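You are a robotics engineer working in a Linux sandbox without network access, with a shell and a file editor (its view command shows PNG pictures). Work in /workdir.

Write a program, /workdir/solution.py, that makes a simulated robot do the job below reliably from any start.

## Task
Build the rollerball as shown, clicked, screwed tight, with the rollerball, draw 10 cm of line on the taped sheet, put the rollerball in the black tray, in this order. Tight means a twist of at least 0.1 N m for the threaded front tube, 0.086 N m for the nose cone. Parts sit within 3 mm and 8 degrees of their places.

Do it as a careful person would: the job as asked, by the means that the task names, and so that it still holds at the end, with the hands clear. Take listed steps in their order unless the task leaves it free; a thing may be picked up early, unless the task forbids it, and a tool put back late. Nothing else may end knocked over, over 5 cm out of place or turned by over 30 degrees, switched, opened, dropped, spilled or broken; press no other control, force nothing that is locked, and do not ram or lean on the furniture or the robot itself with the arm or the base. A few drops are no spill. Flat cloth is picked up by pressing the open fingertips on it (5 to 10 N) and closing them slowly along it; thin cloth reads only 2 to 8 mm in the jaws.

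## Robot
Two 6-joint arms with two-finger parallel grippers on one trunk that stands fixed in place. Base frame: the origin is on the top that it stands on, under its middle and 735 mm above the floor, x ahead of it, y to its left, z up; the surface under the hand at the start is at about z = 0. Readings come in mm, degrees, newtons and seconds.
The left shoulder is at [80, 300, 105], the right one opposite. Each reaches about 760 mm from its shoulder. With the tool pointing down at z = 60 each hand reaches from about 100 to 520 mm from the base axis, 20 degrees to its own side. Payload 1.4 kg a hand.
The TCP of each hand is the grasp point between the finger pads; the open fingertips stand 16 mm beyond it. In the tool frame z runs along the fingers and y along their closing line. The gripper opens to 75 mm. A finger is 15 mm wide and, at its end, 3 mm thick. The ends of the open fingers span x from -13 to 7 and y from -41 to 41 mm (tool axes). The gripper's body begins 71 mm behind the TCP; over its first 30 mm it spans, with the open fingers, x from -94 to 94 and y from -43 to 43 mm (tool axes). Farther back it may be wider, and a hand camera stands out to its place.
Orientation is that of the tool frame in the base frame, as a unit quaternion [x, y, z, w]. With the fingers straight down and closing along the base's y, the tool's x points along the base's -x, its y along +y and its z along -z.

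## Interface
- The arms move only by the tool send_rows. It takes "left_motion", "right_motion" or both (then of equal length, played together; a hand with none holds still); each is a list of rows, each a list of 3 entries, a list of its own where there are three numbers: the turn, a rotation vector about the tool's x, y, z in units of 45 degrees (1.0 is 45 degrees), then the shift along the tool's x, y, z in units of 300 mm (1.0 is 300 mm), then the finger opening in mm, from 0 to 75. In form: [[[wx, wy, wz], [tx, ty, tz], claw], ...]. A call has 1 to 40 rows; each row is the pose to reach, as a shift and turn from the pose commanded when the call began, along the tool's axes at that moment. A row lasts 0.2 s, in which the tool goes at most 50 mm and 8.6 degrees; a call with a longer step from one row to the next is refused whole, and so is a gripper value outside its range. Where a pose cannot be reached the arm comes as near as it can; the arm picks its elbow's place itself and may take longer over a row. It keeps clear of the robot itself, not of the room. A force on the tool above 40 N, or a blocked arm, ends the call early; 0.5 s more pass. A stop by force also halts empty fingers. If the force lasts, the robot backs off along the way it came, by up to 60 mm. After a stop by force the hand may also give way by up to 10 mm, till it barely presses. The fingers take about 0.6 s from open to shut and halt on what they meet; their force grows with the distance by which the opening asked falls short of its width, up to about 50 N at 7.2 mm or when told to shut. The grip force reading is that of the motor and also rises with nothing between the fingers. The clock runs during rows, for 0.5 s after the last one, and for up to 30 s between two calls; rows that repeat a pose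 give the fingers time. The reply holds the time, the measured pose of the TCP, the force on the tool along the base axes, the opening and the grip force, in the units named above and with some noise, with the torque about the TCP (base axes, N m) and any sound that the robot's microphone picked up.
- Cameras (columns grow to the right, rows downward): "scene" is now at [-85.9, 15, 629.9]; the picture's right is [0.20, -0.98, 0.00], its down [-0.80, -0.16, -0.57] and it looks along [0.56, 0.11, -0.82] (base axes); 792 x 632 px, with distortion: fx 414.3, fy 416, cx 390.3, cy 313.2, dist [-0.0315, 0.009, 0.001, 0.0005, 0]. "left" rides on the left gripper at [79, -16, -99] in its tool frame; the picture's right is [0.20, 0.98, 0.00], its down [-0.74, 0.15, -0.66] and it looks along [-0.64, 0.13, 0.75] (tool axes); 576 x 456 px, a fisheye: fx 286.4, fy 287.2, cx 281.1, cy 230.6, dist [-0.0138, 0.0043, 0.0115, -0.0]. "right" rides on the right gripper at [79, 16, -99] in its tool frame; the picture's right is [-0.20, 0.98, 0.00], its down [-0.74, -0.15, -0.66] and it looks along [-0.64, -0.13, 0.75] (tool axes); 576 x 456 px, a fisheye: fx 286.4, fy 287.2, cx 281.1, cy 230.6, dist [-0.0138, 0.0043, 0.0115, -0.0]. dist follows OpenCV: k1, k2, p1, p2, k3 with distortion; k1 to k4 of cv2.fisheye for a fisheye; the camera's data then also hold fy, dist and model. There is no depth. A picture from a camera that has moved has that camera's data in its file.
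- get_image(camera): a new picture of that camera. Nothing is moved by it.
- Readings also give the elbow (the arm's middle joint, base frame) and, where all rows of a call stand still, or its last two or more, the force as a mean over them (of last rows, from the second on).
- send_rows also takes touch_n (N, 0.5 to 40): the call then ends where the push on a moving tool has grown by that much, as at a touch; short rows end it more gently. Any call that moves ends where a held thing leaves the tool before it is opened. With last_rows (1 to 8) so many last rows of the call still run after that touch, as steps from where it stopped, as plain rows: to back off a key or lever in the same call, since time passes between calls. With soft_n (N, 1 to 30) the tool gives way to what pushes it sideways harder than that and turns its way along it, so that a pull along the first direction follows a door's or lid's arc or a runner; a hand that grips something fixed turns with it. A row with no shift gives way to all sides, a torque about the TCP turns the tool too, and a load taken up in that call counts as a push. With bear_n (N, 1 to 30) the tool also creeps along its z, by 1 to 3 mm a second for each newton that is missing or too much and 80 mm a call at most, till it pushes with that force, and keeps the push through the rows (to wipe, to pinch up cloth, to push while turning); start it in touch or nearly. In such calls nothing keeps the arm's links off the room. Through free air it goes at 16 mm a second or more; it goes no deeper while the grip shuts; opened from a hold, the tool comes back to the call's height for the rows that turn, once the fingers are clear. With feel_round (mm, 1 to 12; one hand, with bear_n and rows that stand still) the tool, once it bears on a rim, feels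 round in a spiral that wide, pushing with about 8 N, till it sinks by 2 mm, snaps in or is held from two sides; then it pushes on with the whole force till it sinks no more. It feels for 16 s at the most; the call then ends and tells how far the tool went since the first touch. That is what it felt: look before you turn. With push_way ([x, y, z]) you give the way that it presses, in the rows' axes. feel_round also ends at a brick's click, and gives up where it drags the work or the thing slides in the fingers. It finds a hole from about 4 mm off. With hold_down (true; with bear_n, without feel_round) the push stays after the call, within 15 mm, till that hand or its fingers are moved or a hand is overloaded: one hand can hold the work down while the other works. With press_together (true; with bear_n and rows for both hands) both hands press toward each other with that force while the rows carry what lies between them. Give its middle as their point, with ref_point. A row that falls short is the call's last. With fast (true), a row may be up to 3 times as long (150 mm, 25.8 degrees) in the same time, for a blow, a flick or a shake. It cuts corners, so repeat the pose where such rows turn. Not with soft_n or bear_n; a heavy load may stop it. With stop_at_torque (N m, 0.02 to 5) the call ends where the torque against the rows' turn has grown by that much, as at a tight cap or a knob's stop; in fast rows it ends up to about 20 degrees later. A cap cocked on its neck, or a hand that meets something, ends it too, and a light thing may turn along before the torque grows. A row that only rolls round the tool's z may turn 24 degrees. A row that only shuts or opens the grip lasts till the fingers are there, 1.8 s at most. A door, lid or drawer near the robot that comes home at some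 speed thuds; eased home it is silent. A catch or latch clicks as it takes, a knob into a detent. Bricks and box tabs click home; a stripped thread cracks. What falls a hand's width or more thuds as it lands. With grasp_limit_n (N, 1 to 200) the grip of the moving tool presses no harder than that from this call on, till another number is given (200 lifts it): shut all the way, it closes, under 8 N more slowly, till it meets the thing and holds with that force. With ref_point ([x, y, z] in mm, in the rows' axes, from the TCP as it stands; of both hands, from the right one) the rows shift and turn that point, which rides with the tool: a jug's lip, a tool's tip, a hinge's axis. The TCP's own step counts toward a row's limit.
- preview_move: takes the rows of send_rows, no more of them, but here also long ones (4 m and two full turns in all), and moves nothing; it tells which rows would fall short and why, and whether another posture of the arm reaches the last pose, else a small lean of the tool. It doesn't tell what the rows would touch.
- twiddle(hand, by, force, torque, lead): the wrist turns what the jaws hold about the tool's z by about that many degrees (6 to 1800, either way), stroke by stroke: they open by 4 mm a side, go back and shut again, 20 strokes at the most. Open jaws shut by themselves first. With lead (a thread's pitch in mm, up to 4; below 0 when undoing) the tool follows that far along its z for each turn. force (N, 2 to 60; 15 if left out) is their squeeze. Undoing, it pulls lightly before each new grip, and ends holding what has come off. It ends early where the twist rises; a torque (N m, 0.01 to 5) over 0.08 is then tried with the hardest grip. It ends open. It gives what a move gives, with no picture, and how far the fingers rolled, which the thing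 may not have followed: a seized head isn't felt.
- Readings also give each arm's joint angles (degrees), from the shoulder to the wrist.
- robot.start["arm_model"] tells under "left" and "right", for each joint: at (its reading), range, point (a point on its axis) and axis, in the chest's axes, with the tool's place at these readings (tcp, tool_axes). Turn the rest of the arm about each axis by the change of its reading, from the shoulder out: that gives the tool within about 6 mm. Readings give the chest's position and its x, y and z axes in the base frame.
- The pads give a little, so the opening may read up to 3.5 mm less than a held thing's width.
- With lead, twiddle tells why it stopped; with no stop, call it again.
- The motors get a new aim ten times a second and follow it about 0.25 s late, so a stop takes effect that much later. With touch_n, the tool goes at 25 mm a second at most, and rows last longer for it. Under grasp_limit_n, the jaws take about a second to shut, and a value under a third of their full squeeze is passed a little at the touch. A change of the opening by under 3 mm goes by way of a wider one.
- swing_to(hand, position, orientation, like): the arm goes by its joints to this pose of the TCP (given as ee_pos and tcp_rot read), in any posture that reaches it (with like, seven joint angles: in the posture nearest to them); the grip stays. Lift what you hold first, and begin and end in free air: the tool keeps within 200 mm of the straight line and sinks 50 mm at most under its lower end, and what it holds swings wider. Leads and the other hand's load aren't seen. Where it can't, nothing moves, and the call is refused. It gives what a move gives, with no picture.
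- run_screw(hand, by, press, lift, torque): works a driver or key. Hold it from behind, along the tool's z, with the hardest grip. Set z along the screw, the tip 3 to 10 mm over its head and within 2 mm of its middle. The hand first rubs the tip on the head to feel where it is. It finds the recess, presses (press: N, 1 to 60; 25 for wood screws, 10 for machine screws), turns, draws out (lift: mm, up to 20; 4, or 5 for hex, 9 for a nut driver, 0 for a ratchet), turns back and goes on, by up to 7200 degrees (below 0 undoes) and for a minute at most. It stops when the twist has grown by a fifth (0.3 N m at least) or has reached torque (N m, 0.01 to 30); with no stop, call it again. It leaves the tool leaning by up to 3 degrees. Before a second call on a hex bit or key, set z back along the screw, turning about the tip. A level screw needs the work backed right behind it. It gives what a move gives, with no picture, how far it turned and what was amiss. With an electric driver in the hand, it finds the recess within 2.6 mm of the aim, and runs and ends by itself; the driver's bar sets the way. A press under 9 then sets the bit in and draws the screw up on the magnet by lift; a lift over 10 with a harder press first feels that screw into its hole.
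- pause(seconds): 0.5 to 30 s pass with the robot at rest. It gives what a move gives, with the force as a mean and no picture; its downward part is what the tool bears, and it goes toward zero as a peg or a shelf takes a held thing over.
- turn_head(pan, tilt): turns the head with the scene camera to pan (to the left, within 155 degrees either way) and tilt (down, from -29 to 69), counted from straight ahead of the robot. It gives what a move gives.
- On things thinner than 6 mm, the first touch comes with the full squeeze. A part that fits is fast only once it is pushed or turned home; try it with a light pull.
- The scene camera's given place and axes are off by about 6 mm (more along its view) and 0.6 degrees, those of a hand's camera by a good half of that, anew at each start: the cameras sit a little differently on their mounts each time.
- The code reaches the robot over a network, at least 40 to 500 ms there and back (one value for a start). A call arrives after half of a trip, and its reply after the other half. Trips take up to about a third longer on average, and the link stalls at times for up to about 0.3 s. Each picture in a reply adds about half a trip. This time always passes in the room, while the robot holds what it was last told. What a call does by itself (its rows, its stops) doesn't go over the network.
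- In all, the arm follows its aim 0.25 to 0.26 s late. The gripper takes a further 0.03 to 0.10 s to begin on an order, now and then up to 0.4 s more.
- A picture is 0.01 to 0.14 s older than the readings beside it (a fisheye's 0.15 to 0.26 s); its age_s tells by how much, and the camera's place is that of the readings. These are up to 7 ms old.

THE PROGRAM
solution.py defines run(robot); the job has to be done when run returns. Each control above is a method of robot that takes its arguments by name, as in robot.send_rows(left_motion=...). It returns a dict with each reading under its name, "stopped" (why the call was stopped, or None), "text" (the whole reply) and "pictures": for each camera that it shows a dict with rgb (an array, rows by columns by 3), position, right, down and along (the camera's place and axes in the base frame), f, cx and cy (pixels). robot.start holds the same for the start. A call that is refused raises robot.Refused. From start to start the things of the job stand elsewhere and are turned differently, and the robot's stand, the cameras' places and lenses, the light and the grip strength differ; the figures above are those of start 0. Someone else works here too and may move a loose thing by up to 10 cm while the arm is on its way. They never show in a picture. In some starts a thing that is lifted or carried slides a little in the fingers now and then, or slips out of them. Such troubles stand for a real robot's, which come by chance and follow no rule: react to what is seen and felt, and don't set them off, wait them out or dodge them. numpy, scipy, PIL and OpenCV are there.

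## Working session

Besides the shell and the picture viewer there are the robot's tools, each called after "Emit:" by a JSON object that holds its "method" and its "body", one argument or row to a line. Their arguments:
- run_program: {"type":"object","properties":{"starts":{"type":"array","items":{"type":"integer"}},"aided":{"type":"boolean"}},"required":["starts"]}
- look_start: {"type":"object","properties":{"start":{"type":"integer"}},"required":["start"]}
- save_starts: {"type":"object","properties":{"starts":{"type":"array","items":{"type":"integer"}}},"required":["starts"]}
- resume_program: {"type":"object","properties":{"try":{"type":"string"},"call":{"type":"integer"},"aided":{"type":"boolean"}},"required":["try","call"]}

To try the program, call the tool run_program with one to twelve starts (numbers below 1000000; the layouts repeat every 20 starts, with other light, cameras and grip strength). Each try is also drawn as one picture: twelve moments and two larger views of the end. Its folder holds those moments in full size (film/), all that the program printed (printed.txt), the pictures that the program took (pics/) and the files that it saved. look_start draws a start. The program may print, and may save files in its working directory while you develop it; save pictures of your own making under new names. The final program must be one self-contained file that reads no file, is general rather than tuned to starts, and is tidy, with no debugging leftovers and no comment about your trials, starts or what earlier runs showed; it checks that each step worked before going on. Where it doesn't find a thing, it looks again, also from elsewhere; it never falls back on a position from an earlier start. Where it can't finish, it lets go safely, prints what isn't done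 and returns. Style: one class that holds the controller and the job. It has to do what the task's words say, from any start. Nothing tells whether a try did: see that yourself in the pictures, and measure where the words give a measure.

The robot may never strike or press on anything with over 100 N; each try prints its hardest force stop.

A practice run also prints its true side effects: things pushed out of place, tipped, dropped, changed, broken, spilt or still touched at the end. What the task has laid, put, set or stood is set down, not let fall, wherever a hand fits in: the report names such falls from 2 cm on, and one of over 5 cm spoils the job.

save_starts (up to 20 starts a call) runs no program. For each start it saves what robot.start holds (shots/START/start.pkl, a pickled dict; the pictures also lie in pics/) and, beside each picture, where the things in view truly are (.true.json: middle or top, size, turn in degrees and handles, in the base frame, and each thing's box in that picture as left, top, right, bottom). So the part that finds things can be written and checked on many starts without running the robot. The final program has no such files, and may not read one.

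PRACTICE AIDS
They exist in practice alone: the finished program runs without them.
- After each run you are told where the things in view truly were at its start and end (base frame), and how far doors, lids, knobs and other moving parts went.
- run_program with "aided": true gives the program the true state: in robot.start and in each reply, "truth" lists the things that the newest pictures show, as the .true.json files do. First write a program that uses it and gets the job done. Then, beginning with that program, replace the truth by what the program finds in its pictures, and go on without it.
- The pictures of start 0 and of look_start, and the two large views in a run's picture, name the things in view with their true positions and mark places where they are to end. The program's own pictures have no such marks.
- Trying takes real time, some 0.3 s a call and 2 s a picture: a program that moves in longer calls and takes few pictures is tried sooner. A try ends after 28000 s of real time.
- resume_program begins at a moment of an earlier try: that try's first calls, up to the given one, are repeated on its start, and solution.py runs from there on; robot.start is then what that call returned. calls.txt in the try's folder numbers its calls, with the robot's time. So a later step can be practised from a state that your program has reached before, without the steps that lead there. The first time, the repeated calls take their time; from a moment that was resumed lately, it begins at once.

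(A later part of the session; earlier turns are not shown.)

```bash
cd /workdir/dev; cat src/35_search.py | head -5; ls -la src; cat src/40_job.py
```

```text
def best_rectangle(feature, shown, allowed, size, step):
    """The rectangle, with its middle in an allowed cell, in which a feature stands out most on all sides.

    Tells by how much it stands out, its cell and its heading.
    """
total 112
drwxr-xr-x 2 agent agent  4096 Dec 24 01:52 .
drwxr-xr-x 9 agent agent  4096 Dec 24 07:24 ..
-rw-r--r-- 1 agent agent   624 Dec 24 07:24 00_head.py
-rw-r--r-- 1 agent agent  4395 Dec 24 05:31 10_geom.py
-rw-r--r-- 1 agent agent  6053 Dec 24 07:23 20_solids.py
-rw-r--r-- 1 agent agent  5343 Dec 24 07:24 25_things.py
-rw-r--r-- 1 agent agent  8166 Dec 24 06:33 30_vision.py
-rw-r--r-- 1 agent agent  3250 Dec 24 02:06 35_search.py
-rw-r--r-- 1 agent agent 21159 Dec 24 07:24 40_job.py
-rw-r--r-- 1 agent agent 27065 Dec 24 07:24 42_parts.py
-rw-r--r-- 1 agent agent  5401 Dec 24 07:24 44_pen.py
-rw-r--r-- 1 agent agent  2487 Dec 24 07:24 49_run.py
# ---------------------------------------------------------------- the job

class Job:
    def __init__(self, robot):
        self.robot = robot
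        self.arm = arm_of(robot.start)
        self.sounds = ''
        self.note(robot.start)
        self.opening = 75.0
        self.mount = inverse(self.read) @ camera_of(robot.start['pictures']['left'])
        self.values = {'offsets': np.zeros(6), 'sag': np.zeros(3), 'mount': np.zeros(6)}
        self.slack = np.zeros(6)
        self.bodies = {}
        self.built = []
        self.load = None  # the thing that the hand carries
        self.lanes = cycle([0, -25, 25, -45, 45, -12, 12])  # how far beside the sheet's middle lines are drawn
        self.headroom = HEADROOM
        self.table = 0.0
        self.last_seen = None  # where the thing of this step was when it got lost; None unless it is lost
        self.checked = []  # the spots where the thing of this step has been looked for
        self.first_looks = cycle([(250, 130), (220, 280), (220, 0), (330, 200), (160, 200), (300, 40)])
        self.caution = 0  # the extra room that the arm keeps after a trouble

    # ------------------------------------------------------------ moving

    def note(self, reply):
        self.reply = reply
        self.read = pose(reply['left_ee_pos'], Rotation.from_quat(reply['left_tcp_rot']).as_matrix())
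        self.joints = np.array(reply['left_joint angles'])[JOINTS]
        self.gap = reply['left_finger_gap']
        self.sounds += reply.get('heard') or ''

    def error(self, joints):
        return reading_error(self.arm, joints, self.values['offsets'] + self.slack, self.values['sag'])

    def tool(self):
        """The tool's true pose, as far as it is known."""
        return self.error(self.joints) @ self.read

    def azimuth(self, point):
        return heading(point[:2] - self.arm.points[0, :2])

    def posture(self, goal):
        """The joint angles for a pose of the tool, or None if it is out of reach."""
        azimuth = self.azimuth(goal[:3, 3])
        roll = wrapped(heading(goal[:3, 1]) - 90 - azimuth)
        joints = np.array([-azimuth, 10, 100, 60, 90, np.clip(roll, -110, 110)])
        for _ in range(2):
            joints, short = joints_for(self.arm, inverse(self.error(joints)) @ goal, joints, margin=1.5)
        return joints if short < 0.5 else None

    def leaning(self, goal, pivot=TIPS):
        """A pose, tilted outwards about a point of the tool as far as the arm needs to reach it."""
        point = carry(goal, pivot)
        for extra in range(0, 60, 2):
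            result = turned(goal, turn(*turn(z=self.azimuth(point)) @ [0, -extra, 0]), point)
            if self.posture(result) is not None:
                return result
        return goal

    def to_bounds(self, points):
        """How far points are from the side wall and the leaflet."""
        holder = self.frame('holder')
        ahead, left = ((points - holder[:3, 3]) @ holder[:3, :2] * np.sign(holder[0, 0])).T
        return np.minimum(WALL - left, LEAFLET + 0.3 * points[..., 2] - ahead)

    def room(self, goal, spared=(), extra=0):
        """How much room the arm has at a pose: to itself, the table, the bounds and all things not spared.

        All but the fingers count as thicker by an extra.
        """
        joints = self.posture(goal)
        if joints is None:
            return -np.inf
        tool, axes, (foot, shoulder, elbow, _, wrist, _) = forward(self.arm, joints)
        camera = carry(tool, self.mount[:3, 3])
        to_itself = min(length(np.linspace(shoulder, elbow, 30) - camera).min() - 74,
                        length(foot + 40 * UP - camera) - 84, length((carry(tool, WRIST) - foot)[:2]) - 112)
        balls = hand_balls(self.opening)
        motor = [wrist + 54 * axes[4] + side * axes[3] for side in (-17, 17)]
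        points = np.vstack([carry(goal, balls[:, :3]), carry(self.error(joints), [*motor, wrist, elbow])])
        gaps = [points[:, 2] - self.table, self.to_bounds(points)]
        gaps += [body.solid.distance(carry(inverse(self.local(name)), points))
                 for name, body in self.bodies.items() if not body.held and name not in ('sheet', *spared)]
        radii = np.r_[balls[:, 3], 13, 13, 36, 76]
        return min(to_itself - extra, (np.min(gaps, 0) - radii - extra * (radii > 10)).min())

    def roomy(self, goal, spared):
        """Tells if the arm has ample room to come down to a pose and look from there."""
        return all(self.room(step, spared) > 4 for step in (goal, self.lifted(goal)))

    def choose(self, options, plan, spared=()):
        """The first option whose poses, plan(option), leave the arm room; or else the least tight."""
        best, most = None, -8 - self.caution
        for option in options:
            room = np.inf
            for goal in plan(option):
                room = min(room, self.room(goal, spared, self.caution)) if room > most else room
            if room > 0:
                return option
            if room > most:
                best, most = option, room
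        if best is None:
            raise RuntimeError('the arm has no room for a step')
        return best

    def command(self, steps, **options):
        """Send poses, given as seen from the tool, as rows."""
        rows = [[(angles(step) / 45).tolist(), (step[:3, 3] / 300).tolist(), self.opening] for step in steps]
        try:
            self.note(self.robot.send_rows(left_motion=rows, **options))
        except self.robot.Refused as refusal:
            raise RuntimeError(f'a move was refused ({refusal})') from refusal
        if self.load and self.gap < 1.5:
            thing, self.load = self.load, None
            self.expect(thing, self.frame(thing.name))
            raise LookupError(f'the {thing.name} slipped from the fingers')

    def send(self, poses, **options):
        """Lead the tool through true poses and let it come to rest. Tells if an option stopped it."""
        steps, joints, start = [np.eye(4)], self.joints, self.read
        for goal in poses:
            joints = joints_for(self.arm, inverse(self.error(joints)) @ goal, joints)[0]
            steps += glide(steps[-1], inverse(self.error(joints) @ start) @ goal, 48, 8.4)
        self.command(steps[1:] + steps[-1:], **options)
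        stopped = self.reply['stopped']
        if stopped and not options:
            ahead = [inverse(self.read) @ start @ step for step in steps]
            reached = np.argmin([length(step[:3, 3]) + 3 * length(angles(step)) for step in ahead])
            self.command(glide(np.eye(4), ahead[max(reached - 2, 0)], 30, 7))
            raise RuntimeError(f'a move was {stopped}')
        return bool(stopped)

    def move(self, goal, stride=30, **options):
        """Go straight to a pose."""
        return self.send(glide(self.tool(), goal, stride, 7), **options)

    def settle(self, goal, tolerance=0.7):
        """Go straight to a pose, and make up for what the soft joints fall short."""
        for _ in range(5):
            off = carry(goal, TIPS) - carry(self.tool(), TIPS)
            if max(length(off[:2]), abs(off[2]) / 1.5, length(angles(goal @ inverse(self.tool()))) / 2) < tolerance:
                return
            self.move(goal)
            if length(self.reply['left_contact_force']) > 7:
                break
        if length(carry(goal, TIPS) - carry(self.tool(), TIPS)) > 6 + tolerance:
            raise RuntimeError('the hand did not get to its place')

    def travel(self, goal):
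        """Go to a pose through free air, turning the joints evenly."""
        end = self.posture(goal)
        if end is None:
            raise RuntimeError('a place is out of reach')
        count = int(np.abs(end - self.joints).sum() / 4) + 2
        path = [self.error(joints) @ forward(self.arm, joints)[0]
                for joints in np.linspace(self.joints, end, count)]
        poses, last = [], self.tool()
        for here, ahead in zip(path, path[1:]):
            if length(ahead[:3, 3] - last[:3, 3]) > 38 or length(angles(ahead @ inverse(last))) > 7.5:
                poses.append(last := here)
        poses.append(goal)
        for first in range(0, len(poses), 22):
            self.send(poses[first:first + 22])

    def lifted(self, goal):
        """A pose, raised until the whole hand passes over everything on the table."""
        balls = hand_balls(self.gap)
        lowest = (carry(goal, balls[:, :3])[:, 2] - balls[:, 3]).min()
        return self.leaning(shifted(goal, max(0, self.headroom - lowest) * UP))

    def rise(self):
        goal = self.lifted(self.tool())
        if goal[2, 3] > self.tool()[2, 3] + 6:
            self.move(goal)

    def fly(self, goal):
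        """Go to a pose over everything on the table, and come down to it from above."""
        self.rise()
        self.travel(self.lifted(goal))
        self.settle(self.leaning(goal), 3)

    def lower(self, goal, pivot=TIPS, touch=6, stage=12):
        """Feel down to a pose in stages, until it is reached or something is in the way."""
        lowest, stalls = np.inf, 0
        height = (carry(self.tool(), pivot) - carry(goal, pivot))[2]
        while stalls < 2 and height > 0.7:
            step = self.leaning(shifted(goal, max(0, height - stage) * UP), pivot)
            stopped = self.move(step, touch_n=touch + 3 * stalls)
            height = (carry(self.tool(), pivot) - carry(goal, pivot))[2]
            stalls = stalls + (1 if stopped else 0.5) if height > lowest - 0.5 else int(stopped)
            lowest = min(lowest, height)

    def set_fingers(self, opening, force=200):
        self.opening, self.load = min(float(opening), 75), None
        for _ in range(2):
            self.command([np.eye(4)] * 3, grasp_limit_n=force)
            if not self.reply['stopped']:
                break

    # ------------------------------------------------------------ seeing

    def look(self):
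        picture = self.robot.get_image(camera='left')['pictures']['left']
        shot = Record(name=object(), lens=picture, image=picture['rgb'].astype(np.float32), maps=None,
                      read=self.read, joints=self.joints, gap=self.gap)
        self.values[shot.name] = self.slack
        self.place('fingers', fingers(shot.gap), np.eye(4), 0, held=True)
        return shot

    def place(self, name, solid, anchor, spread, held=False, margin=0.8):
        """Say where a thing is thought to be, and how sure that is along and about its own axes."""
        self.values[name] = np.zeros(6)
        self.bodies[name] = Record(solid=solid, anchor=anchor, spread=np.maximum(spread, np.full(6, 0.01)),
                                   held=held, margin=margin)

    def local(self, name, values=None):
        """A thing's pose in the base's frame, or in the tool's if it is held."""
        return self.bodies[name].anchor @ nudge((values or self.values)[name])

    def frame(self, name):
        return self.tool() @ self.local(name) if self.bodies[name].held else self.local(name)

    def eye(self, values):
        """The camera's pose in the tool's frame."""
        return self.mount @ nudge(values['mount'])

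    def camera(self, shot, values):
        error = reading_error(self.arm, shot.joints, values['offsets'] + values[shot.name], values['sag'])
        return error @ shot.read @ self.eye(values)

    def pixels(self, shot, points):
        return to_pixels(shot.lens, carry(inverse(self.camera(shot, self.values)), points))

    def frames(self, shot, names, values):
        """The poses of things in a shot's camera."""
        hand, world = inverse(self.eye(values)), inverse(self.camera(shot, values))
        return {name: (hand if self.bodies[name].held else world) @ self.local(name, values) for name in names}

    def outline(self, shot, name, edges=None):
        self.bodies['fingers'].solid = fingers(shot.gap)
        frames = self.frames(shot, self.bodies, self.values)
        blockers = [(body.solid, frames[other], body.margin) for other, body in self.bodies.items()
                    if other not in (name, 'sheet', 'tray')]
        return outline(shot, self.bodies[name].solid, frames[name], blockers, edges)

    def solve(self, shots, tolerance, calibrate=False, steady=False):
        """Move things, and unless it is steady the arm, until they agree with the edges traced in shots."""
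        priors = {} if steady else {shot.name: (np.zeros(6), JOINT_SLACK) for shot in shots}
        priors.update({name: (np.zeros(6), self.bodies[name].spread) for name in shots[-1].found if name != 'fingers'})
        if calibrate:
            priors.update(CALIBRATION)
        adjust(self.values, priors, shots, self.frames, tolerance)
        self.slack = self.values[shots[-1].name]

    def fit(self, shots, names, radius=0, calibrate=False, steady=False):
        """Fit things to shots, from up to radius pixels off. Tells which share of each one's edges fits."""
        for reach in (7, 4, 2, 1.5) if calibrate else (3, 2, 1.5):
            for shot in shots:
                lines = {name: self.outline(shot, name) for name in names}
                shot.found = {name: trace(shot.image, line, reach, match(shot, line, radius)[0] if radius else (0, 0))
                              for name, line in lines.items()}
            self.solve(shots, reach / 3, calibrate, steady)
            radius = 0
        frames = self.frames(shot, names, self.values)
        return {name: (np.abs(misfit(shot.lens, shot.found[name], frames[name])) < 0.7).sum()
                / max(len(lines[name].points), 15) for name in names}

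    def best_of(self, shot, name, frames, radius):
        """Move a thing to that one of several poses whose outline fits a shot best. Tells how well."""
        body, scores = self.bodies[name], []
        self.values[name] = np.zeros(6)
        for body.anchor in frames:
            line = self.outline(shot, name)
            scores.append(match(shot, line, radius)[1] * (len(line.points) > 25))
        body.anchor = frames[np.argmax(scores)]
        return max(scores)

    def best_move(self, shot, names, moves, radius, bias=0.0):
        """That one of several moves after which some things together fit a shot best, with a bias to the first."""
        frames, edges = {name: self.frame(name) for name in names}, []
        for name, frame in frames.items():
            line = self.outline(shot, name)
            edges.append(np.c_[carry(frame, line.points), line.edges[:, 3:] @ frame[:3, :3].T])
        edges, world = np.vstack(edges), inverse(self.camera(shot, self.values))
        scores = np.array([match(shot, project(shot, edges, world @ move), radius)[1] for move in moves])
        return moves[scores.argmax() if scores.max() > scores[0] + bias else 0]

    def from_above(self, shot, height, step, covers=()):
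        """A level grid at a height over the table, its tones in a shot and where the shot shows it."""
        camera = self.camera(shot, self.values)
        xs, ys = np.arange(60, 600, step), np.arange(-380, 380, step) + camera[1, 3]
        grid = np.stack(np.broadcast_arrays(xs[:, None], ys, self.table + height), -1)
        pixels = self.pixels(shot, grid)
        shown = in_picture(shot, pixels) & (sample(self.free_view(shot, covers), pixels / 4) > 0.99)
        colours = sample(shot.image, pixels)
        self.table_colour = np.median(colours[shown & (length(grid[..., :2] - camera[:2, 3]) < 300)], 0)
        return grid, tones(colours, self.table_colour), shown

    def free_view(self, shot, covers):
        """Where a shot, at a quarter of its size, is free of the hand, its load and other covers."""
        rows, columns = shot.image.shape[:2]
        rays = to_rays(shot.lens, np.moveaxis(np.mgrid[:rows:4, :columns:4][::-1], 0, -1))
        free = rays[..., 2] > 0.4
        for name, frame in self.frames(shot, self.bodies, self.values).items():
            if self.bodies[name].held or name in covers:
                free[free] = ~hidden(1000 * rays[free], self.bodies[name].solid, frame, 1.5)
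        return free.astype(np.float32)

    def spot_rectangle(self, shot, size, colour, reach):
        """The pose of a flat thing of a size and a colour, within reach of the arm's foot, or None."""
        grid, tone, shown = self.from_above(shot, size[2], 3.0)
        allowed = length(grid[..., :2] - self.arm.points[0, :2]) < reach
        score, cell, yaw = best_rectangle(colour(tone), shown, allowed, size, 3.0)
        return pose((*grid[0, 0, :2] + 3 * cell, self.table), turn(z=yaw)) if score > 0.1 else None

    def register(self, shot, landmarks=('sheet', 'holder')):
        """Correct the arm's pose in a shot by landmarks, if they show well in it."""
        slack = self.slack
        names = [name for name in landmarks if len(self.outline(shot, name).points) > 40]
        if names and min(self.fit([shot], names, radius=16).values()) < 0.4:
            self.slack = self.values[shot.name] = slack

    def lookouts(self, places):
        """Shots from high over one place after another, where the arm has room."""
        known = 'holder' in self.bodies
        for x, y in places:
            goal = self.leaning(pose((x, y, 196), pointing(min(self.azimuth((x, y)), 20), 8)))
            if known and self.room(goal, self.bodies) < 0:
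                continue
            self.rise()
            self.travel(goal)
            shot = self.look()
            if known:
                self.register(shot)
            yield shot

    def spot_sheet(self, shot):
        """Look for the white sheet. Tells if it was found."""
        frame = self.spot_rectangle(shot, SHEET_SIZE, lambda tone: np.clip(tone.light, -0.1, 0.6), 450)
        if frame is None:
            return False
        self.place('sheet', SHEET, frame, (30, 30, 1.5, 0, 0, 10))
        return self.fit([shot], ['sheet', 'fingers'], radius=22, calibrate=True)['sheet'] > 0.5

    def spot_holder(self, shot):
        """Look for the green barrel in its holder. Tells if it was found."""
        grid, tone, shown = self.from_above(shot, 65, 1.5)
        _, _, stats, middles = cv2.connectedComponentsWithStats(((tone.green > 0.22) & shown).astype(np.uint8))
        frames = [pose((*grid[0, 0, :2] + 1.5 * middles[k, ::-1], self.frame('sheet')[2, 3]), turn(z=yaw))
                  for k in np.argsort(-stats[:, 4])[1:5] if stats[k, 4] > 80 for yaw in range(0, 180, 10)]
        if frames:
            self.place('holder', HOLDER, frames[0], (30, 30, 1.5, 0, 0, 10), margin=0.3)
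            self.best_of(shot, 'holder', frames, 14)
            if self.fit([shot], ['holder'], radius=14)['holder'] > 0.4:
                return True
            del self.bodies['holder']
        return False

    def stand_pen(self):
        """The pen as built so far stands in its holder, where it can lean a little."""
        solid = joined((BARREL, (0, 0, 0)), *((part.solid, part.seat * UP) for part in self.built))
        self.place(PEN.name, solid, self.frame('holder') @ pose(BARREL_FOOT * UP), (0.4, 0.4, 0.2, 0.4, 0.4, 4))

    def fix(self, name):
        """From now on a thing is taken to stay where it was found."""
        body = self.bodies[name]
        self.place(name, body.solid, self.frame(name), 0, margin=body.margin)

    def calibrate(self):
        """Find the sheet and the barrel, and learn the arm's errors by looking at them from all round."""
        self.values.update(offsets=np.zeros(6), sag=np.zeros(3), mount=np.zeros(6))
        self.bodies, self.slack = {}, np.zeros(6)
        first = next((shot for shot in self.lookouts(islice(self.first_looks, 4)) if self.spot_sheet(shot)), None)
        if first is None:
            raise RuntimeError('the taped sheet was not found')
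        places = self.frame('sheet')[:2, 3] + [(-20, 100), (-60, 160), (40, 160), (-60, 0), (0, -80)]
        if not self.spot_holder(first) and not any(self.spot_holder(shot) for shot in self.lookouts(places)):
            raise RuntimeError('the barrel was not found')
        shots, names = [first], ['sheet', 'holder', 'fingers']
        self.fit(shots, names, radius=8, calibrate=True)
        for name, back, height, yaw, tilt, opening in CALIBRATION_VIEWS:
            point = self.frame(name)[:3, 3]
            yaw += self.azimuth(point)
            self.opening = float(opening)
            views = [self.leaning(pose(point + turn(z=yaw) @ [-back * k, 0, height], pointing(yaw, tilt * k)))
                     for k in (1, 0.8, 0.6, 0.4, 0)]
            self.travel(self.choose(views, lambda view: [view], self.bodies))
            self.slack = np.zeros(6)
            self.stand_pen()
            shot = self.look()
            if self.fit([shot], names, radius=22, calibrate=True)[name] > 0.4:
                shots.append(shot)
            for tolerance in (8, 2, 0.5):
                self.solve(shots, tolerance, calibrate=True)
        if len(shots) < len(CALIBRATION_VIEWS) - 1:
            raise RuntimeError('the pictures of the sheet and the barrel do not agree')
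        self.fix('sheet')
        self.fix('holder')
        self.stand_pen()
        self.table = self.frame('holder')[2, 3]
```

```bash
cd /workdir/dev; cat src/42_parts.py
```

```text
    # ------------------------------------------------------------ finding the loose things

    def riders(self):
        """The names of the board and of what is on it."""
        return [name for name, body in self.bodies.items() if not body.held and self.on_board(self.local(name)[:3, 3])]

    def set_board(self, frame):
        """Say where the board is. What is on it goes along."""
        change = frame @ inverse(self.bodies['board'].anchor)
        for name in self.riders():
            self.bodies[name].anchor = change @ self.bodies[name].anchor
        self.place('board', BOARD, frame, 0)

    def on_board(self, points):
        off = carry(inverse(self.bodies['board'].anchor), points)[..., :2]
        return (2 * np.abs(off) < BOARD_SIZE[:2]).all(-1)

    def ground(self, point):
        """The height of what a thing at this point rests on."""
        return self.bodies['board'].anchor[2, 3] + BOARD_SIZE[2] if self.on_board(point) else self.table

    def set_out(self, board):
        """Take the parts that are still to be fitted to stand at their places on the board."""
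        self.place('board', BOARD, board, 0)
        self.place('pegs', PEGS, board, 0, margin=0)
        for part in PARTS[len(self.built):]:
            self.expect(part, board @ pose(part.place))

    def expect(self, thing, frame, doubt=2):
        """Say where a thing is thought to stand or lie."""
        spread = (doubt, doubt, 0.1, 0.3, 0.3, 0) if stands(frame) else (0.3, 10, 10, 12, 1, 20 * (thing is PEN))
        self.place(thing.name, thing.solid, frame, spread)

    def lying(self, thing, point, yaw):
        """The pose of a thing that lies with its grip over a point and its top towards yaw."""
        frame = pose(rotation=turn(z=yaw) @ turn(y=thing.rest)) @ pose(-thing.grip * UP)
        return shifted(frame, (point[0], point[1], self.ground(point) - carry(frame, thing.side)[:, 2].min()))

    def sight_board(self, shot, doubt):
        """Measure where the board is, from up to so far off. Tells if it shows there."""
        before, slack = self.frame('board'), self.slack
        for shifts, radius in ((product(around(doubt, 3), around(doubt, 3), [0]), 4),
                               (product(around(4, 1), around(2, 1), around(4, 2)), 1)):
            self.set_board(self.best_move(shot, self.riders(), list(map(pose, shifts)), radius) @ self.frame('board'))
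        self.place('board', BOARD, self.frame('board'), (2, 2, 2, 0.4, 0.4, 2))
        if self.fit([shot], ['board'])['board'] > 0.32:
            self.set_board(self.frame('board'))
            return True
        self.set_board(before)
        self.slack = slack
        return False

    def find_board(self):
        """Find the board, and by the parts on it which way round it lies."""
        places = self.frame('holder')[:2, 3] + [(30, 170), (100, 170), (-40, 170), (60, 60), (-60, 60)]
        for shot in self.lookouts(places):
            frame = self.spot_rectangle(shot, BOARD_SIZE, lambda tone: np.clip(tone.warm, 0, 0.5), 480)
            if frame is None:
                continue
            self.set_out(frame)
            if not self.sight_board(shot, 17):
                continue
            shot = next(self.lookouts([self.frame('board')[:2, 3]]), shot)
            if not self.sight_board(shot, 23):
                continue
            ways, scores = [self.frame('board') @ pose(rotation=turn(z=yaw)) for yaw in (0, 180)], []
            names = ['pegs'] + [part.name for part in PARTS[len(self.built):]]
            for way in ways:
                self.set_out(way)
                scores.append(sum(match(shot, self.outline(shot, name), 3)[1] for name in names))
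            self.set_out(ways[np.argmax(scores)])
            return
        raise RuntimeError('the board with the parts was not found')

    def sight(self, thing, radius):
        """Measure from close by where a thing is, from up to radius pixels off."""
        shot, frame = self.look(), self.frame(thing.name)
        if thing is PEN and stands(frame):
            shares = self.fit([shot], ['holder', PEN.name], radius=8)
        elif self.on_board(frame[:3, 3]):
            if not self.sight_board(shot, 6 + radius // 2):
                self.find_board()
                raise RuntimeError('the board is not where it was')
            self.expect(thing, self.frame(thing.name))
            shares = self.fit([shot], [thing.name], radius=8 if stands(frame) else radius, steady=True)
        else:
            self.expect(thing, frame)
            shares = self.fit([shot], [thing.name], radius=radius)
        if shares[thing.name] < (0.18 if self.caution else 0.27 - thing.faint):
            self.expect(thing, frame)
            raise LookupError(f'the {thing.name} is not where it was expected')

    def likeness(self, shot, thing, frame):
        """How well a thing at a pose agrees with a shot in its edges and colour: above 0 is better than chance."""
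        self.expect(thing, frame)
        line, skin = self.outline(shot, thing.name), self.outline(shot, thing.name, thing.skin)
        if min(len(line.points), len(skin.points)) < 6:
            return 0.0
        shift, score = match(shot, line, 6)
        colour = np.median(sample(shot.image, skin.pixels + shift), 0)
        strange = strangeness(tones(colour, self.table_colour), thing)
        shown = min(len(line.points) / (1.5 * thing.height + 4 * thing.radius), 1)
        doubt = 0.1 + clutter(shot, line.pixels + shift) + 0.15 * np.clip(strange - 1, 0, 3)
        return shown * (score + thing.faint - doubt)

    def hints(self, shot, thing):
        """The cells of each patch on the board or on the table that might be a thing."""
        for ground in (BOARD_SIZE[2], 0):
            covers = set(self.bodies) - {thing.name, 'sheet', 'board' if ground else None}
            grid, tone, shown = self.from_above(shot, ground + min(thing.radius, 6), 1.5, covers)
            shown &= self.on_board(grid) == bool(ground)
            if shown.any():
                yield from (grid[patch] for patch in patches(tone, shown, thing))

    def readings(self, shot, thing, cells):
        """For each way in which a patch of cells may be a thing, the poses to try."""
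        point, axis = cells.mean(0), np.linalg.eigh(np.cov(cells.T))[1][:, -1]
        centre, extent = thing.skin[:, 2].mean(), np.ptp(cells @ axis)
        size = 2 * np.hypot(centre, thing.radius)

        def lying(yaws, middle):
            return [self.lying(thing, point + turn(z=yaw)[:, 0] * (thing.grip - middle), yaw) for yaw in yaws]

        if not 0.3 * size < extent < 1.6 * size + 20:
            return []
        if thing is REFILL:
            plugs = [(way, self.pixels(shot, point - way * (extent + PLUG) / 2)) for way in (axis, -axis)]
            return [lying(heading(way) + np.array([0, -2, 2]), PLUG + extent / 2) for way, plug in plugs
                    if sample(shot.image, plug[None]).mean() < 0.6 * self.table_colour.mean()]
        if thing is PEN:
            return [lying(heading(axis) + np.array([0, -3, 3, 180, 177, 183]), centre)]
        return [lying(range(0, 360, 20), centre), [pose((*point[:2], self.ground(point)))]]

    def refined(self, shot, thing, frames):
        """The pose of a thing that fits a shot best, near one of several rough poses."""
        radius = int(4000 / length(frames[0][:3, 3] - self.camera(shot, self.values)[:3, 3]))
        self.expect(thing, frames[0])
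        self.best_of(shot, thing.name, frames, radius)
        self.expect(thing, self.frame(thing.name), doubt=10)
        self.fit([shot], [thing.name], radius=radius, steady=True)
        return self.frame(thing.name)

    def guesses(self, shot, thing, point, reach):
        """The poses, within reach of a point, in which a shot may show a thing standing or lying."""
        near = [cells for cells in self.hints(shot, thing) if length((cells.mean(0) - point)[:2]) < reach]
        found = [self.refined(shot, thing, frames) for cells in near for frames in self.readings(shot, thing, cells)]
        return [frame for frame in found if self.has_room(thing, frame)]

    def has_room(self, thing, frame):
        """Tells if a thing at a pose would be clear of the other things."""
        axis = carry(frame, np.outer(np.linspace(0, thing.height, 9), UP))
        gaps = [body.solid.distance(carry(inverse(self.frame(name)), axis)) for name, body in self.bodies.items()
                if name not in (thing.name, 'sheet', 'board', 'pegs')]
        return np.median(np.min([self.to_bounds(axis) + 10, *gaps], 0)) > 5

    def close_shots(self, spot, spared=()):
        """Shots of a spot from two sides, as close as the arm has room."""
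        shots, self.opening = [], 24.0
        for side in (-1, 1):
            views = (self.leaning(pose(spot + (0, aside, height), pointing(self.azimuth(spot) + side * yaw, 0)))
                     for aside in (0, -35, -70) for height in (60, 100, 140, 190) for yaw in (35, 20, 50, 5))
            view = next((view for view in views if self.roomy(view, spared)), None)
            if view is not None:
                self.fly(view)
                shots.append(self.look())
                self.register(shots[-1], ['board'] if self.on_board(spot) else ['sheet', 'holder'])
                self.from_above(shots[-1], 0, 3)
        return shots

    def confirm(self, shots, thing, frames, least=0.07):
        """Tells if shots show a thing in one of several poses. If so, it is taken to be there."""
        scores = [np.mean([self.likeness(shot, thing, frame) for shot in shots]) for frame in frames if shots]
        if max(scores, default=-1) < least:
            return False
        self.expect(thing, frames[np.argmax(scores)])
        self.fit(shots, [thing.name], radius=6)
        return True

    def perches(self, thing):
        """Where a thing may have dropped into: the pen in its holder, a part on the pen or on its peg."""
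        if thing is PEN:
            return [[self.frame('holder') @ pose(BARREL_FOOT * UP)]]
        heights = [thing.seat + thing.turns] + [thing.mouth] * int(thing.mouth < self.pen_top())
        on_pen = [self.frame(PEN.name) @ pose(height * UP) for height in heights]
        return [on_pen, [self.frame('board') @ pose(thing.place)]]

    def likeliest(self, sightings, last):
        """The sighting that most shots agree with, near a last place and not checked yet; or None."""
        def votes(one):
            support = sum(max([0] + [other.weight for other in seen if length(other.spot - one.spot) < 12])
                          for seen in sightings)
            checks = sum(length(one.spot - spot) < 20 for spot in self.checked)
            return support * 0.3 ** checks * 200 / (200 + length(one.spot[:2] - last[:2])) + one.weight / 100

        best = max((one for seen in sightings for one in seen), key=votes, default=None)
        return best if best and votes(best) > 0.1 else None

    def search(self, thing):
        """Look all over the table for a thing, and check the likeliest spots from close by."""
        last, centre = self.last_seen, thing.skin[:, 2].mean() * UP
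        for frames in self.perches(thing):
            self.expect(thing, frames[0])
            if length(last[:2] - frames[0][:2, 3]) < 30:
                shots = self.close_shots(carry(frames[0], thing.height * UP))
                if self.confirm(shots, thing, frames, 0.07 - self.caution / 120):
                    return
        if 'tray' not in self.bodies:
            self.find_tray()
        places = self.frame('holder')[:2, 3] + list(product((-50, 30, 110), (-130, -30, 70, 170)))
        places = places[length(places - self.arm.points[0, :2]) > 190]
        places = places[np.argsort(length(places - last[:2]))] + self.caution * np.array([-2, 2])
        sightings = []
        for first in range(0, len(places), 4):
            for shot in self.lookouts(places[first:first + 4]):
                sightings.append([Record(frame=frame, spot=carry(frame, centre),
                                         weight=self.likeness(shot, thing, frame) + 0.1 - thing.faint)
                                  for frame in self.guesses(shot, thing, self.arm.points[0], 500)])
            for _ in range(2):
                one = self.likeliest(sightings, last)
                if one is None:
                    break
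                self.checked.append(one.spot)
                shots = self.close_shots(one.spot, [thing.name])
                frames = [frame for shot in shots
                          for frame in (self.refined(shot, thing, [one.frame]),
                                        *self.guesses(shot, thing, one.spot, 20 + thing.height / 4))]
                if self.confirm(shots, thing, frames):
                    return
        raise LookupError(f'the {thing.name} was not found')

    # ------------------------------------------------------------ picking up and laying down

    def holds(self, thing):
        return self.opening == 0 and 1.4 * thing.radius - 1 < self.gap < 2 * thing.radius + 1.5

    def pitch(self, thing):
        """By how much the tool is tilted to the thing it holds: 0 is from its top, 90 from its side."""
        axis = self.local(thing.name)[:3, 2]
        return np.degrees(np.arctan2(-axis[0], -axis[2]))

    def grasp(self, thing, way, frame=None):
        """The tool's pose that grips a thing at a yaw to its bearing and a tilt, just off the ground."""
        frame = self.frame(thing.name) if frame is None else frame
        from_above = stands(frame) and thing is not PEN
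        point = carry(frame, (thing.grip if from_above else max(thing.grip, 7)) * UP)
        goal = pose(point, pointing(bearing(frame) + way[0], way[1])) @ pose(-TIPS if from_above else -PADS)
        lowest = carry(goal, [(6.5, 0, 15), (-4.4, 0, 16)])[:, 2].min()
        return shifted(goal, max(0, self.ground(point) + (2.5 if thing is PEN else 1.3) - lowest) * UP)

    def lying_ways(self, thing):
        """The grips on a lying thing that serve: to draw with the pen, to hold a part upright."""
        return [(0, 30), (180, -30)] if thing is PEN else [(0, -35), (0, -30), (0, -24)]

    def ways(self, thing):
        """The ways to grip a thing where it is, the best first."""
        frame = self.frame(thing.name)
        azimuth = self.azimuth(frame[:3, 3])
        if not stands(frame):
            return self.lying_ways(thing) + [(yaw, tilt) for tilt in (0, 15, -15, 30) for yaw in (0, 180)]
        if thing is PEN:
            return sorted(((yaw, tilt) for yaw in range(0, 360, 60) for tilt in (55, 45)),
                          key=lambda way: abs(wrapped(bearing(frame) + way[0] - azimuth - 25)))
        tilts = {0, 5, thing.tilt} | ({22, 30, 40, 50} if thing.grip > 10 else set())
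        ways = sorted(((yaw, tilt) for yaw in range(-70, 71, 10) for tilt in tilts),
                      key=lambda way: abs(way[0]) + 4 * abs(way[1] - thing.tilt) * (1 + (way[1] < thing.tilt)))
        return [(min(azimuth, 0) + yaw - bearing(frame), tilt) for yaw, tilt in ways]

    def pick(self, thing):
        """Come down over a thing, measuring its place on the way, grip it and lift it."""
        standing = stands(self.frame(thing.name))

        def hover(way):
            if standing:
                return shifted(self.grasp(thing, way), (thing.height - thing.grip + 15) * UP)
            return shifted(self.grasp(thing, (way[0], 0)), 60 * UP)

        self.rise()
        self.opening = 2 * thing.radius + (16 if standing and thing is not PEN else 22)
        way = self.choose(self.ways(thing), lambda way: (self.grasp(thing, way), self.lifted(hover(way))), [thing.name])
        self.fly(hover(way))
        self.sight(thing, 25)
        if not standing:
            self.travel(self.leaning(shifted(self.grasp(thing, way), 30 * UP)))
        self.move(shifted(self.grasp(thing, way), 4 * UP))
        self.grip(thing, way)

    def grip(self, thing, way):
        """With the fingers round a thing, measure its place again, shut them and lift it."""
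        self.sight(thing, 6)
        self.settle(shifted(self.grasp(thing, way), 4 * UP))
        self.lower(self.grasp(thing, way), touch=4)
        if self.reply['left_contact_force'][2] > 6:
            self.move(shifted(self.tool(), self.reply['left_contact_force'][2] / 6 * UP))
        self.set_fingers(0)
        if not self.holds(thing):
            raise LookupError(f'the fingers missed the {thing.name}')
        self.take(thing)
        self.move(shifted(self.tool(), (40 if thing is PEN else 25) * UP), stride=10)

    def take(self, thing):
        """The fingers have shut on a thing, which centres it between them."""
        held = inverse(self.tool()) @ self.frame(thing.name)
        pitch = np.degrees(np.arctan2(-held[0, 2], -held[2, 2]))
        grip = carry(held, thing.grip * UP) * [1, 0, 1]
        self.place(thing.name, thing.solid, pose(grip, turn(y=180 + pitch)) @ pose(-thing.grip * UP),
                   (2, 0.02, 1.5, 0.3, 2, 0), held=True)
        self.load = thing

    def follow_slide(self, shot, thing):
        """Find how far a long thing has slid along itself and swung in the fingers."""
        tool, held = self.tool(), self.local(thing.name)
        back = inverse(tool @ held)
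        moves = [tool @ turned(held, turn(y=swing), PADS) @ pose(slide * UP) @ back
                 for swing in around(30, 2) for slide in around(min(30, int(thing.height * 0.7)), 2)]
        held = inverse(tool) @ self.best_move(shot, [thing.name], moves, 3, bias=0.06) @ tool @ held
        self.place(thing.name, thing.solid, held, (1.5, 0.5, 1.5, 1, 1, 0), held=True)

    def watch(self, thing, others=()):
        """Measure how a held thing sits in the fingers, and where other things are."""
        shot = self.look()
        if thing is PEN or (self.caution and not others and thing.height > 4 * thing.radius):
            self.follow_slide(shot, thing)
        self.fit([shot], [*others, thing.name], radius=6)
        return shot

    def carrying(self, thing, along, point, yaw, lean=0):
        """The tool's pose that brings a spot on a held thing's axis to a point, leaning towards yaw."""
        return pose(point, turn(z=yaw) @ turn(y=lean)) @ pose(-along * UP) @ inverse(self.local(thing.name))

    def lay(self, thing):
        """Lay a held thing on the sheet, turned so that it can be gripped in a way that serves.

        It would roll away, so if possible the fingers stay round it while the hand tilts to the new grip.
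        """
        self.watch(thing)
        point, pitch = self.frame('sheet')[:3, 3] + (10, 15, 0), self.pitch(thing)
        flipped = bool(pitch < 0)
        way = self.lying_ways(thing)[flipped and thing is PEN]

        def laying(yaw, above):
            spot = carry(self.lying(thing, point, yaw), thing.grip * UP) + above * UP
            return self.carrying(thing, thing.grip, spot, yaw + 180 * flipped, -thing.rest if flipped else thing.rest)

        yaw = self.choose(
            self.azimuth(point) + np.array([-90, -80, -100, -70, 90, 80, 100, 70]),
            lambda yaw: (laying(yaw, 1), laying(yaw, 50), self.grasp(thing, way, self.lying(thing, point, yaw))))
        self.fly(laying(yaw, 50))
        self.lower(laying(yaw, -4), touch=4, stage=30)
        left = self.frame(thing.name)
        self.set_fingers(2 * thing.radius + 7)
        self.expect(thing, self.lying(thing, carry(left, thing.grip * UP), heading(left[:3, 2])))
        if flipped and thing is not PEN:
            self.move(shifted(self.tool(), 25 * UP))
            return
        tilts = np.linspace(pitch - (-thing.rest if flipped else thing.rest), way[1], 12)
        self.send([shifted(self.grasp(thing, (way[0], tilt)), 3 * UP) for tilt in tilts])
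        self.grip(thing, way)

    def fetch(self, thing, least, most):
        """Get a thing into the hand at a pitch within limits; if need be, lay it down and grip it anew."""
        for _ in range(3):
            if not self.load:
                self.pick(thing)
            if thing is PEN:
                self.headroom = 75
            if least < (abs(self.pitch(thing)) if thing is PEN else self.pitch(thing)) < most:
                return
            self.lay(thing)
        raise RuntimeError(f'the {thing.name} could not be gripped in a way that serves')

    # ------------------------------------------------------------ building

    def pen_top(self):
        return max([BARREL_LENGTH] + [part.seat + part.height for part in self.built])

    def on_pen(self, part):
        """Where a part's lower end is in the pen's frame."""
        return carry(inverse(self.frame(PEN.name)), self.frame(part.name)[:3, 3])

    def over_pen(self, part, height, yaw, off=(0, 0)):
        """The tool's pose that holds a part upright with its lower end on the pen's axis, or a little off it."""
        on_pen = min(height, self.pen_top())
        point = carry(self.frame(PEN.name), on_pen * UP) + turn(z=yaw) @ (*off, height - on_pen)
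        return self.carrying(part, 0, point, yaw)

    def foot(self, part):
        return self.local(part.name)[:3, 3]

    def aim(self, part, height, yaw, off):
        """Bring a held part's lower end over the pen, until the camera shows it there."""
        for _ in range(5):
            self.watch(part, ['sheet', 'holder', PEN.name])
            goal = self.over_pen(part, height, yaw, off)
            wrong = self.frame(part.name)[:3, 3] - carry(goal, self.foot(part))
            if length(wrong[:2]) < 0.8 and abs(wrong[2]) < 3:
                return
            self.settle(self.leaning(goal, self.foot(part)))

    def click_in(self, yaw):
        """Push the refill in the barrel until it snaps: first harder, then holding it higher up."""
        for higher in (0, 10):
            if 'snap' in self.sounds or self.on_pen(REFILL)[2] > REFILL.stop + (12 if higher else 50):
                return
            if higher:
                self.set_fingers(20)
                self.expect(REFILL, self.frame(PEN.name) @ pose(REFILL.seat * UP))
                self.move(shifted(self.tool(), higher * UP))
                self.set_fingers(0)
                self.take(REFILL)
            self.lower(self.over_pen(REFILL, REFILL.stop - 8, yaw), self.foot(REFILL), touch=14)

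    def put_on(self, part):
        """Lower a held part into its place on the pen and let go of it."""
        top = self.pen_top()
        self.rise()
        if self.caution:
            self.watch(part)
        leeway = 2.5 + (part.stop - part.seat - part.turns) * (self.pitch(part) > 40)
        yaw = self.choose(
            self.azimuth(self.frame(PEN.name)[:3, 3]) + np.array(around(80, 20)),
            lambda yaw: (self.over_pen(part, part.stop, yaw), self.leaning(self.over_pen(part, top + 16, yaw))),
            [PEN.name])
        self.travel(self.leaning(self.over_pen(part, top + 16, yaw), self.foot(part)))
        for tries, off in enumerate(((0, 0), (0, 0), (1.8, 0), (-1.8, 0), (0, 1.2), (0, -1.2), (3.5, 0), (-3.5, 0))):
            self.aim(part, top + 4 + tries, yaw, off)
            if part.mouth < top:
                self.lower(self.over_pen(part, part.mouth + 5, yaw, off), self.foot(part), stage=30)
                if self.on_pen(part)[2] < top - 3:
                    self.aim(part, part.mouth + 3, yaw, off)
            self.sounds = ''
            self.lower(self.over_pen(part, part.stop - 2, yaw, off), self.foot(part))
            if part is REFILL:
                self.click_in(yaw)
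            self.watch(part, ['sheet', 'holder', PEN.name])
            if 'snap' in self.sounds if part is REFILL else self.on_pen(part)[2] < part.stop + leeway:
                self.set_fingers(2 * part.radius + 14)
                self.place(part.name, part.solid, self.frame(PEN.name) @ pose((part.seat + part.turns) * UP), 0)
                return
            lift = top + 6 + tries - self.on_pen(part)[2]
            self.move(self.leaning(shifted(self.tool(), lift * UP), self.foot(part)))
        raise RuntimeError(f'the {part.name} did not go on')

    def twist(self, angle, lead=0.0, **options):
        """Turn the hand clockwise about the upright through the fingertips. Tells if it was stopped."""
        tool = self.tool()
        tips = carry(tool, TIPS[2] * UP)
        return self.send([shifted(turned(tool, turn(z=-done), tips), -lead * done / 360 * UP)
                          for done in np.linspace(0, angle, int(angle / 8) + 2)[1:]], **options)

    def upright_over(self, part, height, yaw):
        """The tool's pose, along the pen's axis, that grips a part whose lower end is at a height."""
        point = carry(self.frame('holder'), (BARREL_FOOT + height + part.grip) * UP)
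        return self.leaning(pose(point, pointing(yaw, 0)) @ pose(-TIPS[2] * UP))

    def regrip(self, part, height, force):
        """Let go of a part on the pen, turn the wrist back and take hold of it again."""
        self.set_fingers(2 * part.radius + 14)
        back = (self.joints[5] - 100) * 1.1
        self.command([pose(rotation=turn(z=angle)) for angle in np.linspace(0, back, int(abs(back) / 23) + 2)[1:]])
        self.settle(self.upright_over(part, height, heading(self.tool()[:3, 1]) - 90), 1)
        self.set_fingers(0, force)
        if not self.holds(part):
            raise LookupError(f'the fingers missed the {part.name} on the pen')

    def screw(self, part):
        """Run a part down its thread with a light grip, then twist it tight with a hard one."""
        goal = self.upright_over(part, part.stop, self.azimuth(self.frame('holder')[:3, 3]))
        if length(angles(goal @ inverse(self.tool()))) > 25:
            self.fly(goal)
        self.move(goal)
        done, stopped = 0, False
        while not (stopped and done > 360 * (part.turns - 1.5)):
            if done > 360 * (part.turns + 3):
                raise RuntimeError(f'the thread of the {part.name} did not take')
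            self.regrip(part, part.seat + max(part.turns - done / 360, 0), 25)
            before = heading(self.tool()[:3, 1])
            stopped = self.twist(225, lead=1, stop_at_torque=0.1)
            done += max((before - heading(self.tool()[:3, 1]) + 20) % 360 - 20, 90)
        self.regrip(part, part.seat, 200)
        twists = [0]
        while np.mean(twists[-2:]) < TIGHT:
            if len(twists) > 30:
                raise RuntimeError(f'the {part.name} did not get tight')
            self.twist(6)
            twists.append(self.reply['left_moment'][2])
        self.set_fingers(2 * part.radius + 14)

    def fit_part(self, part):
        """Put a part on the pen, unless it has fallen into its place, and screw it tight if it has a thread."""
        if self.load or part is REFILL or length(self.on_pen(part) - (part.seat + part.turns) * UP) > 6:
            self.fetch(part, -10, 85)
            self.put_on(part)
        if part.turns:
            self.screw(part)
        del self.bodies[part.name]
        self.built.append(part)
        self.stand_pen()
```

```bash
cd /workdir/dev; cat src/44_pen.py src/49_run.py
```

```text
    # ------------------------------------------------------------ using the pen

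    def stroke(self, side):
        """Draw a line along the sheet, so far beside its middle. Tells where it begins and ends."""
        sheet = self.frame('sheet')
        along = sheet[:3, 0] * np.sign(sheet[0, 0])
        start, end = (sheet[:3, 3] + way * STROKE / 2 * along + side * np.cross(UP, along) for way in (-1, 1))

        options = [(yaw, lean) for lean in (172, 165, 158) for yaw in (-105, -112, -98)]
        if self.pitch(PEN) < 0:
            options = [(yaw, lean) for lean in (-172, -165, -158) for yaw in (0, 30, -30, 60)]

        def writing(option):
            return [self.carrying(PEN, PEN_LENGTH, point, self.azimuth(sheet[:3, 3]) + option[0], option[1])
                    for point in (start + 35 * UP, start, end)]

        self.rise()
        for _ in range(2):
            self.watch(PEN)
            hover, first, _ = writing(self.choose(options, writing))
            self.travel(hover)
        self.lower(shifted(first, -15 * UP), touch=3, stage=25)
        tool, ends = self.tool(), [carry(self.frame(PEN.name), PEN_LENGTH * UP)]
        self.send([shifted(tool, (end - start) * k) for k in np.linspace(-0.12, 1, 29).clip(0)],
                  bear_n=3, push_way=(self.read[:3, :3].T @ -UP).tolist())
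        ends.append(carry(self.frame(PEN.name), PEN_LENGTH * UP))
        self.move(shifted(self.tool(), 30 * UP))
        return [np.r_[tip[:2], sheet[2, 3]] for tip in ends]

    def inked(self, start, end):
        """How much of a line shows between two points of the sheet, seen from one side or both."""
        along = unit(end - start)
        across = np.cross(UP, along)
        grid = ((start + end) / 2 + np.arange(-80, 80, 0.5)[:, None, None] * along
                + np.arange(-16, 16, 0.25)[:, None] * across)
        ink = np.zeros(80, bool)
        for side in (70, -70):
            self.travel(self.leaning(pose(start + 80 * along + side * across + 115 * UP, pointing(heading(along), 0))))
            shot = self.look()
            self.fit([shot], ['sheet'], radius=8)
            strip = sample(shot.image, self.pixels(shot, grid)).mean(2).reshape(80, 4, -1).mean(1)
            valley = np.minimum(strip[:, :-20], strip[:, 20:]) - strip[:, 10:-10]
            ink |= valley.max(1) > 0.1 * np.median(strip)
            if 2 * ink.sum() >= LINE:
                break
        return 2 * ink.sum()

    def draw(self):
        """Take the pen in a writing grip, draw a line on a free lane of the sheet and measure it."""
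        self.fetch(PEN, 105, 138)
        if self.inked(*self.stroke(next(self.lanes))) < LINE:
            raise RuntimeError('the line is too short')

    def find_tray(self):
        """Find the black tray. Gives the shot that shows it."""
        places = self.frame('holder')[:2, 3] + [(120, 0), (120, -110), (110, 80), (50, -60), (50, 80)]
        for shot in self.lookouts(places):
            frame = self.spot_rectangle(shot, TRAY_SIZE, lambda tone: np.clip(-tone.light, 0, 0.8), 560)
            if frame is not None and self.align_tray(shot, frame, 8):
                return shot
        raise RuntimeError('the black tray was not found')

    def align_tray(self, shot, frame, doubt):
        """Fit the tray's long sides to a shot, up to so far beside a pose. Tells if they are there."""
        self.place('tray', TRAY, frame, 0)
        moves = [frame @ pose((0, y, 0), turn(z=yaw)) @ inverse(frame)
                 for y in around(doubt, 2) for yaw in around(12, 2)]
        self.place('tray', TRAY, self.best_move(shot, ['tray'], moves, 3) @ frame, (2, 2, 0.3, 0.1, 0.1, 1))
        self.fit([shot], ['tray'], radius=3, steady=True)
        return match(shot, self.outline(shot, 'tray'), 2)[1] > 0.47 - self.caution / 150

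    def in_tray(self):
        """Tells if the pen is thought to lie with both its ends in the tray."""
        ends = carry(inverse(self.frame('tray')) @ self.frame(PEN.name), np.outer((0, PEN_LENGTH), UP))
        return (np.abs(ends) < (TRAY_SIZE[0] / 2, TRAY_SIZE[1] / 2 - 2, 20)).all()

    def put_away(self):
        """Lay the pen along the middle of the tray, and see from above that it lies there."""
        def laying(yaw, height):
            tray = self.frame('tray')
            lean = np.copysign(90, self.pitch(PEN))
            return self.carrying(PEN, PEN_LENGTH / 2, tray[:3, 3] + height * UP, heading(tray[:3, 0]) + yaw, lean)

        self.find_tray()
        if not self.load and self.in_tray():
            return
        self.fetch(PEN, 80, 138)
        yaws = (0, 180) if self.frame('tray')[1, 0] < 0 else (180, 0)
        yaw = self.choose(yaws, lambda yaw: (laying(yaw, 14), laying(yaw, 45)))
        self.fly(laying(yaw, 45))
        if not self.align_tray(self.watch(PEN), self.frame('tray'), 16):
            raise RuntimeError('the tray is not where it was')
        self.settle(laying(yaw, 32))
        self.lower(laying(yaw, 9), touch=4, stage=25)
        left = self.frame(PEN.name)
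        self.set_fingers(28)
        self.expect(PEN, self.lying(PEN, carry(left, PEN.grip * UP), heading(left[:3, 2])))
        self.rise()
        self.opening = 75.0
        share = self.fit([self.find_tray()], [PEN.name], radius=14, steady=True)[PEN.name]
        if share < 0.28 or not self.in_tray():
            raise LookupError('the pen does not show in the tray')

    # ------------------------------------------------------------ the whole job

    def recover(self, thing):
        """After a trouble, get the hand clear, and search for the thing if it is lost."""
        if not self.load:
            self.headroom = HEADROOM
            self.set_fingers(max(self.gap, 2 * thing.radius + 14))
        self.rise()
        if self.last_seen is not None:
            self.search(thing)
            self.last_seen = None

    def attempt(self, step, thing):
        """Do a step with a thing, and after a trouble try it again. Tells if it got done.

        A LookupError means that the thing is not where it was thought to be.
        """
        self.last_seen, self.checked = None, []
        for tries in range(TRIES):
            self.caution = min(4 * tries, 12)
            try:
                if tries and thing:
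                    self.recover(thing)
                step()
                return True
            except (RuntimeError, LookupError, ValueError) as trouble:
                print(f'Trouble: {trouble}.')
                if isinstance(trouble, LookupError) and thing and self.last_seen is None and not self.load:
                    self.last_seen = self.frame(thing.name)[:3, 3]
        return False

    def set_down(self):
        """Lower what the hand holds until it touches the sheet, and let go of it."""
        if self.load:
            spot = self.frame('sheet')[:3, 3]
            goal = pose(spot, pointing(self.azimuth(spot), 0))
            self.fly(shifted(goal, 110 * UP))
            self.lower(shifted(goal, 15 * UP), touch=4, stage=30)
            self.set_fingers(40)

    def withdraw(self):
        """Open the hand and lift it clear."""
        self.set_fingers(max(self.gap, 30))
        self.headroom = HEADROOM
        self.rise()

    def run(self):
        steps = [('finding the sheet and the barrel', self.calibrate, None), ('finding the parts', self.find_board, None),
                 *((f'fitting the {part.name}', partial(self.fit_part, part), part) for part in PARTS),
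                 ('drawing the line', self.draw, PEN), ('putting the rollerball in the tray', self.put_away, PEN)]
        while steps and self.attempt(*steps[0][1:]):
            steps.pop(0)
        self.attempt(self.set_down, None)
        self.attempt(self.withdraw, None)
        print('Not done: ' + ', '.join(step[0] for step in steps) + '.' if steps else 'The job is done.')


def run(robot):
    Job(robot).run()
```

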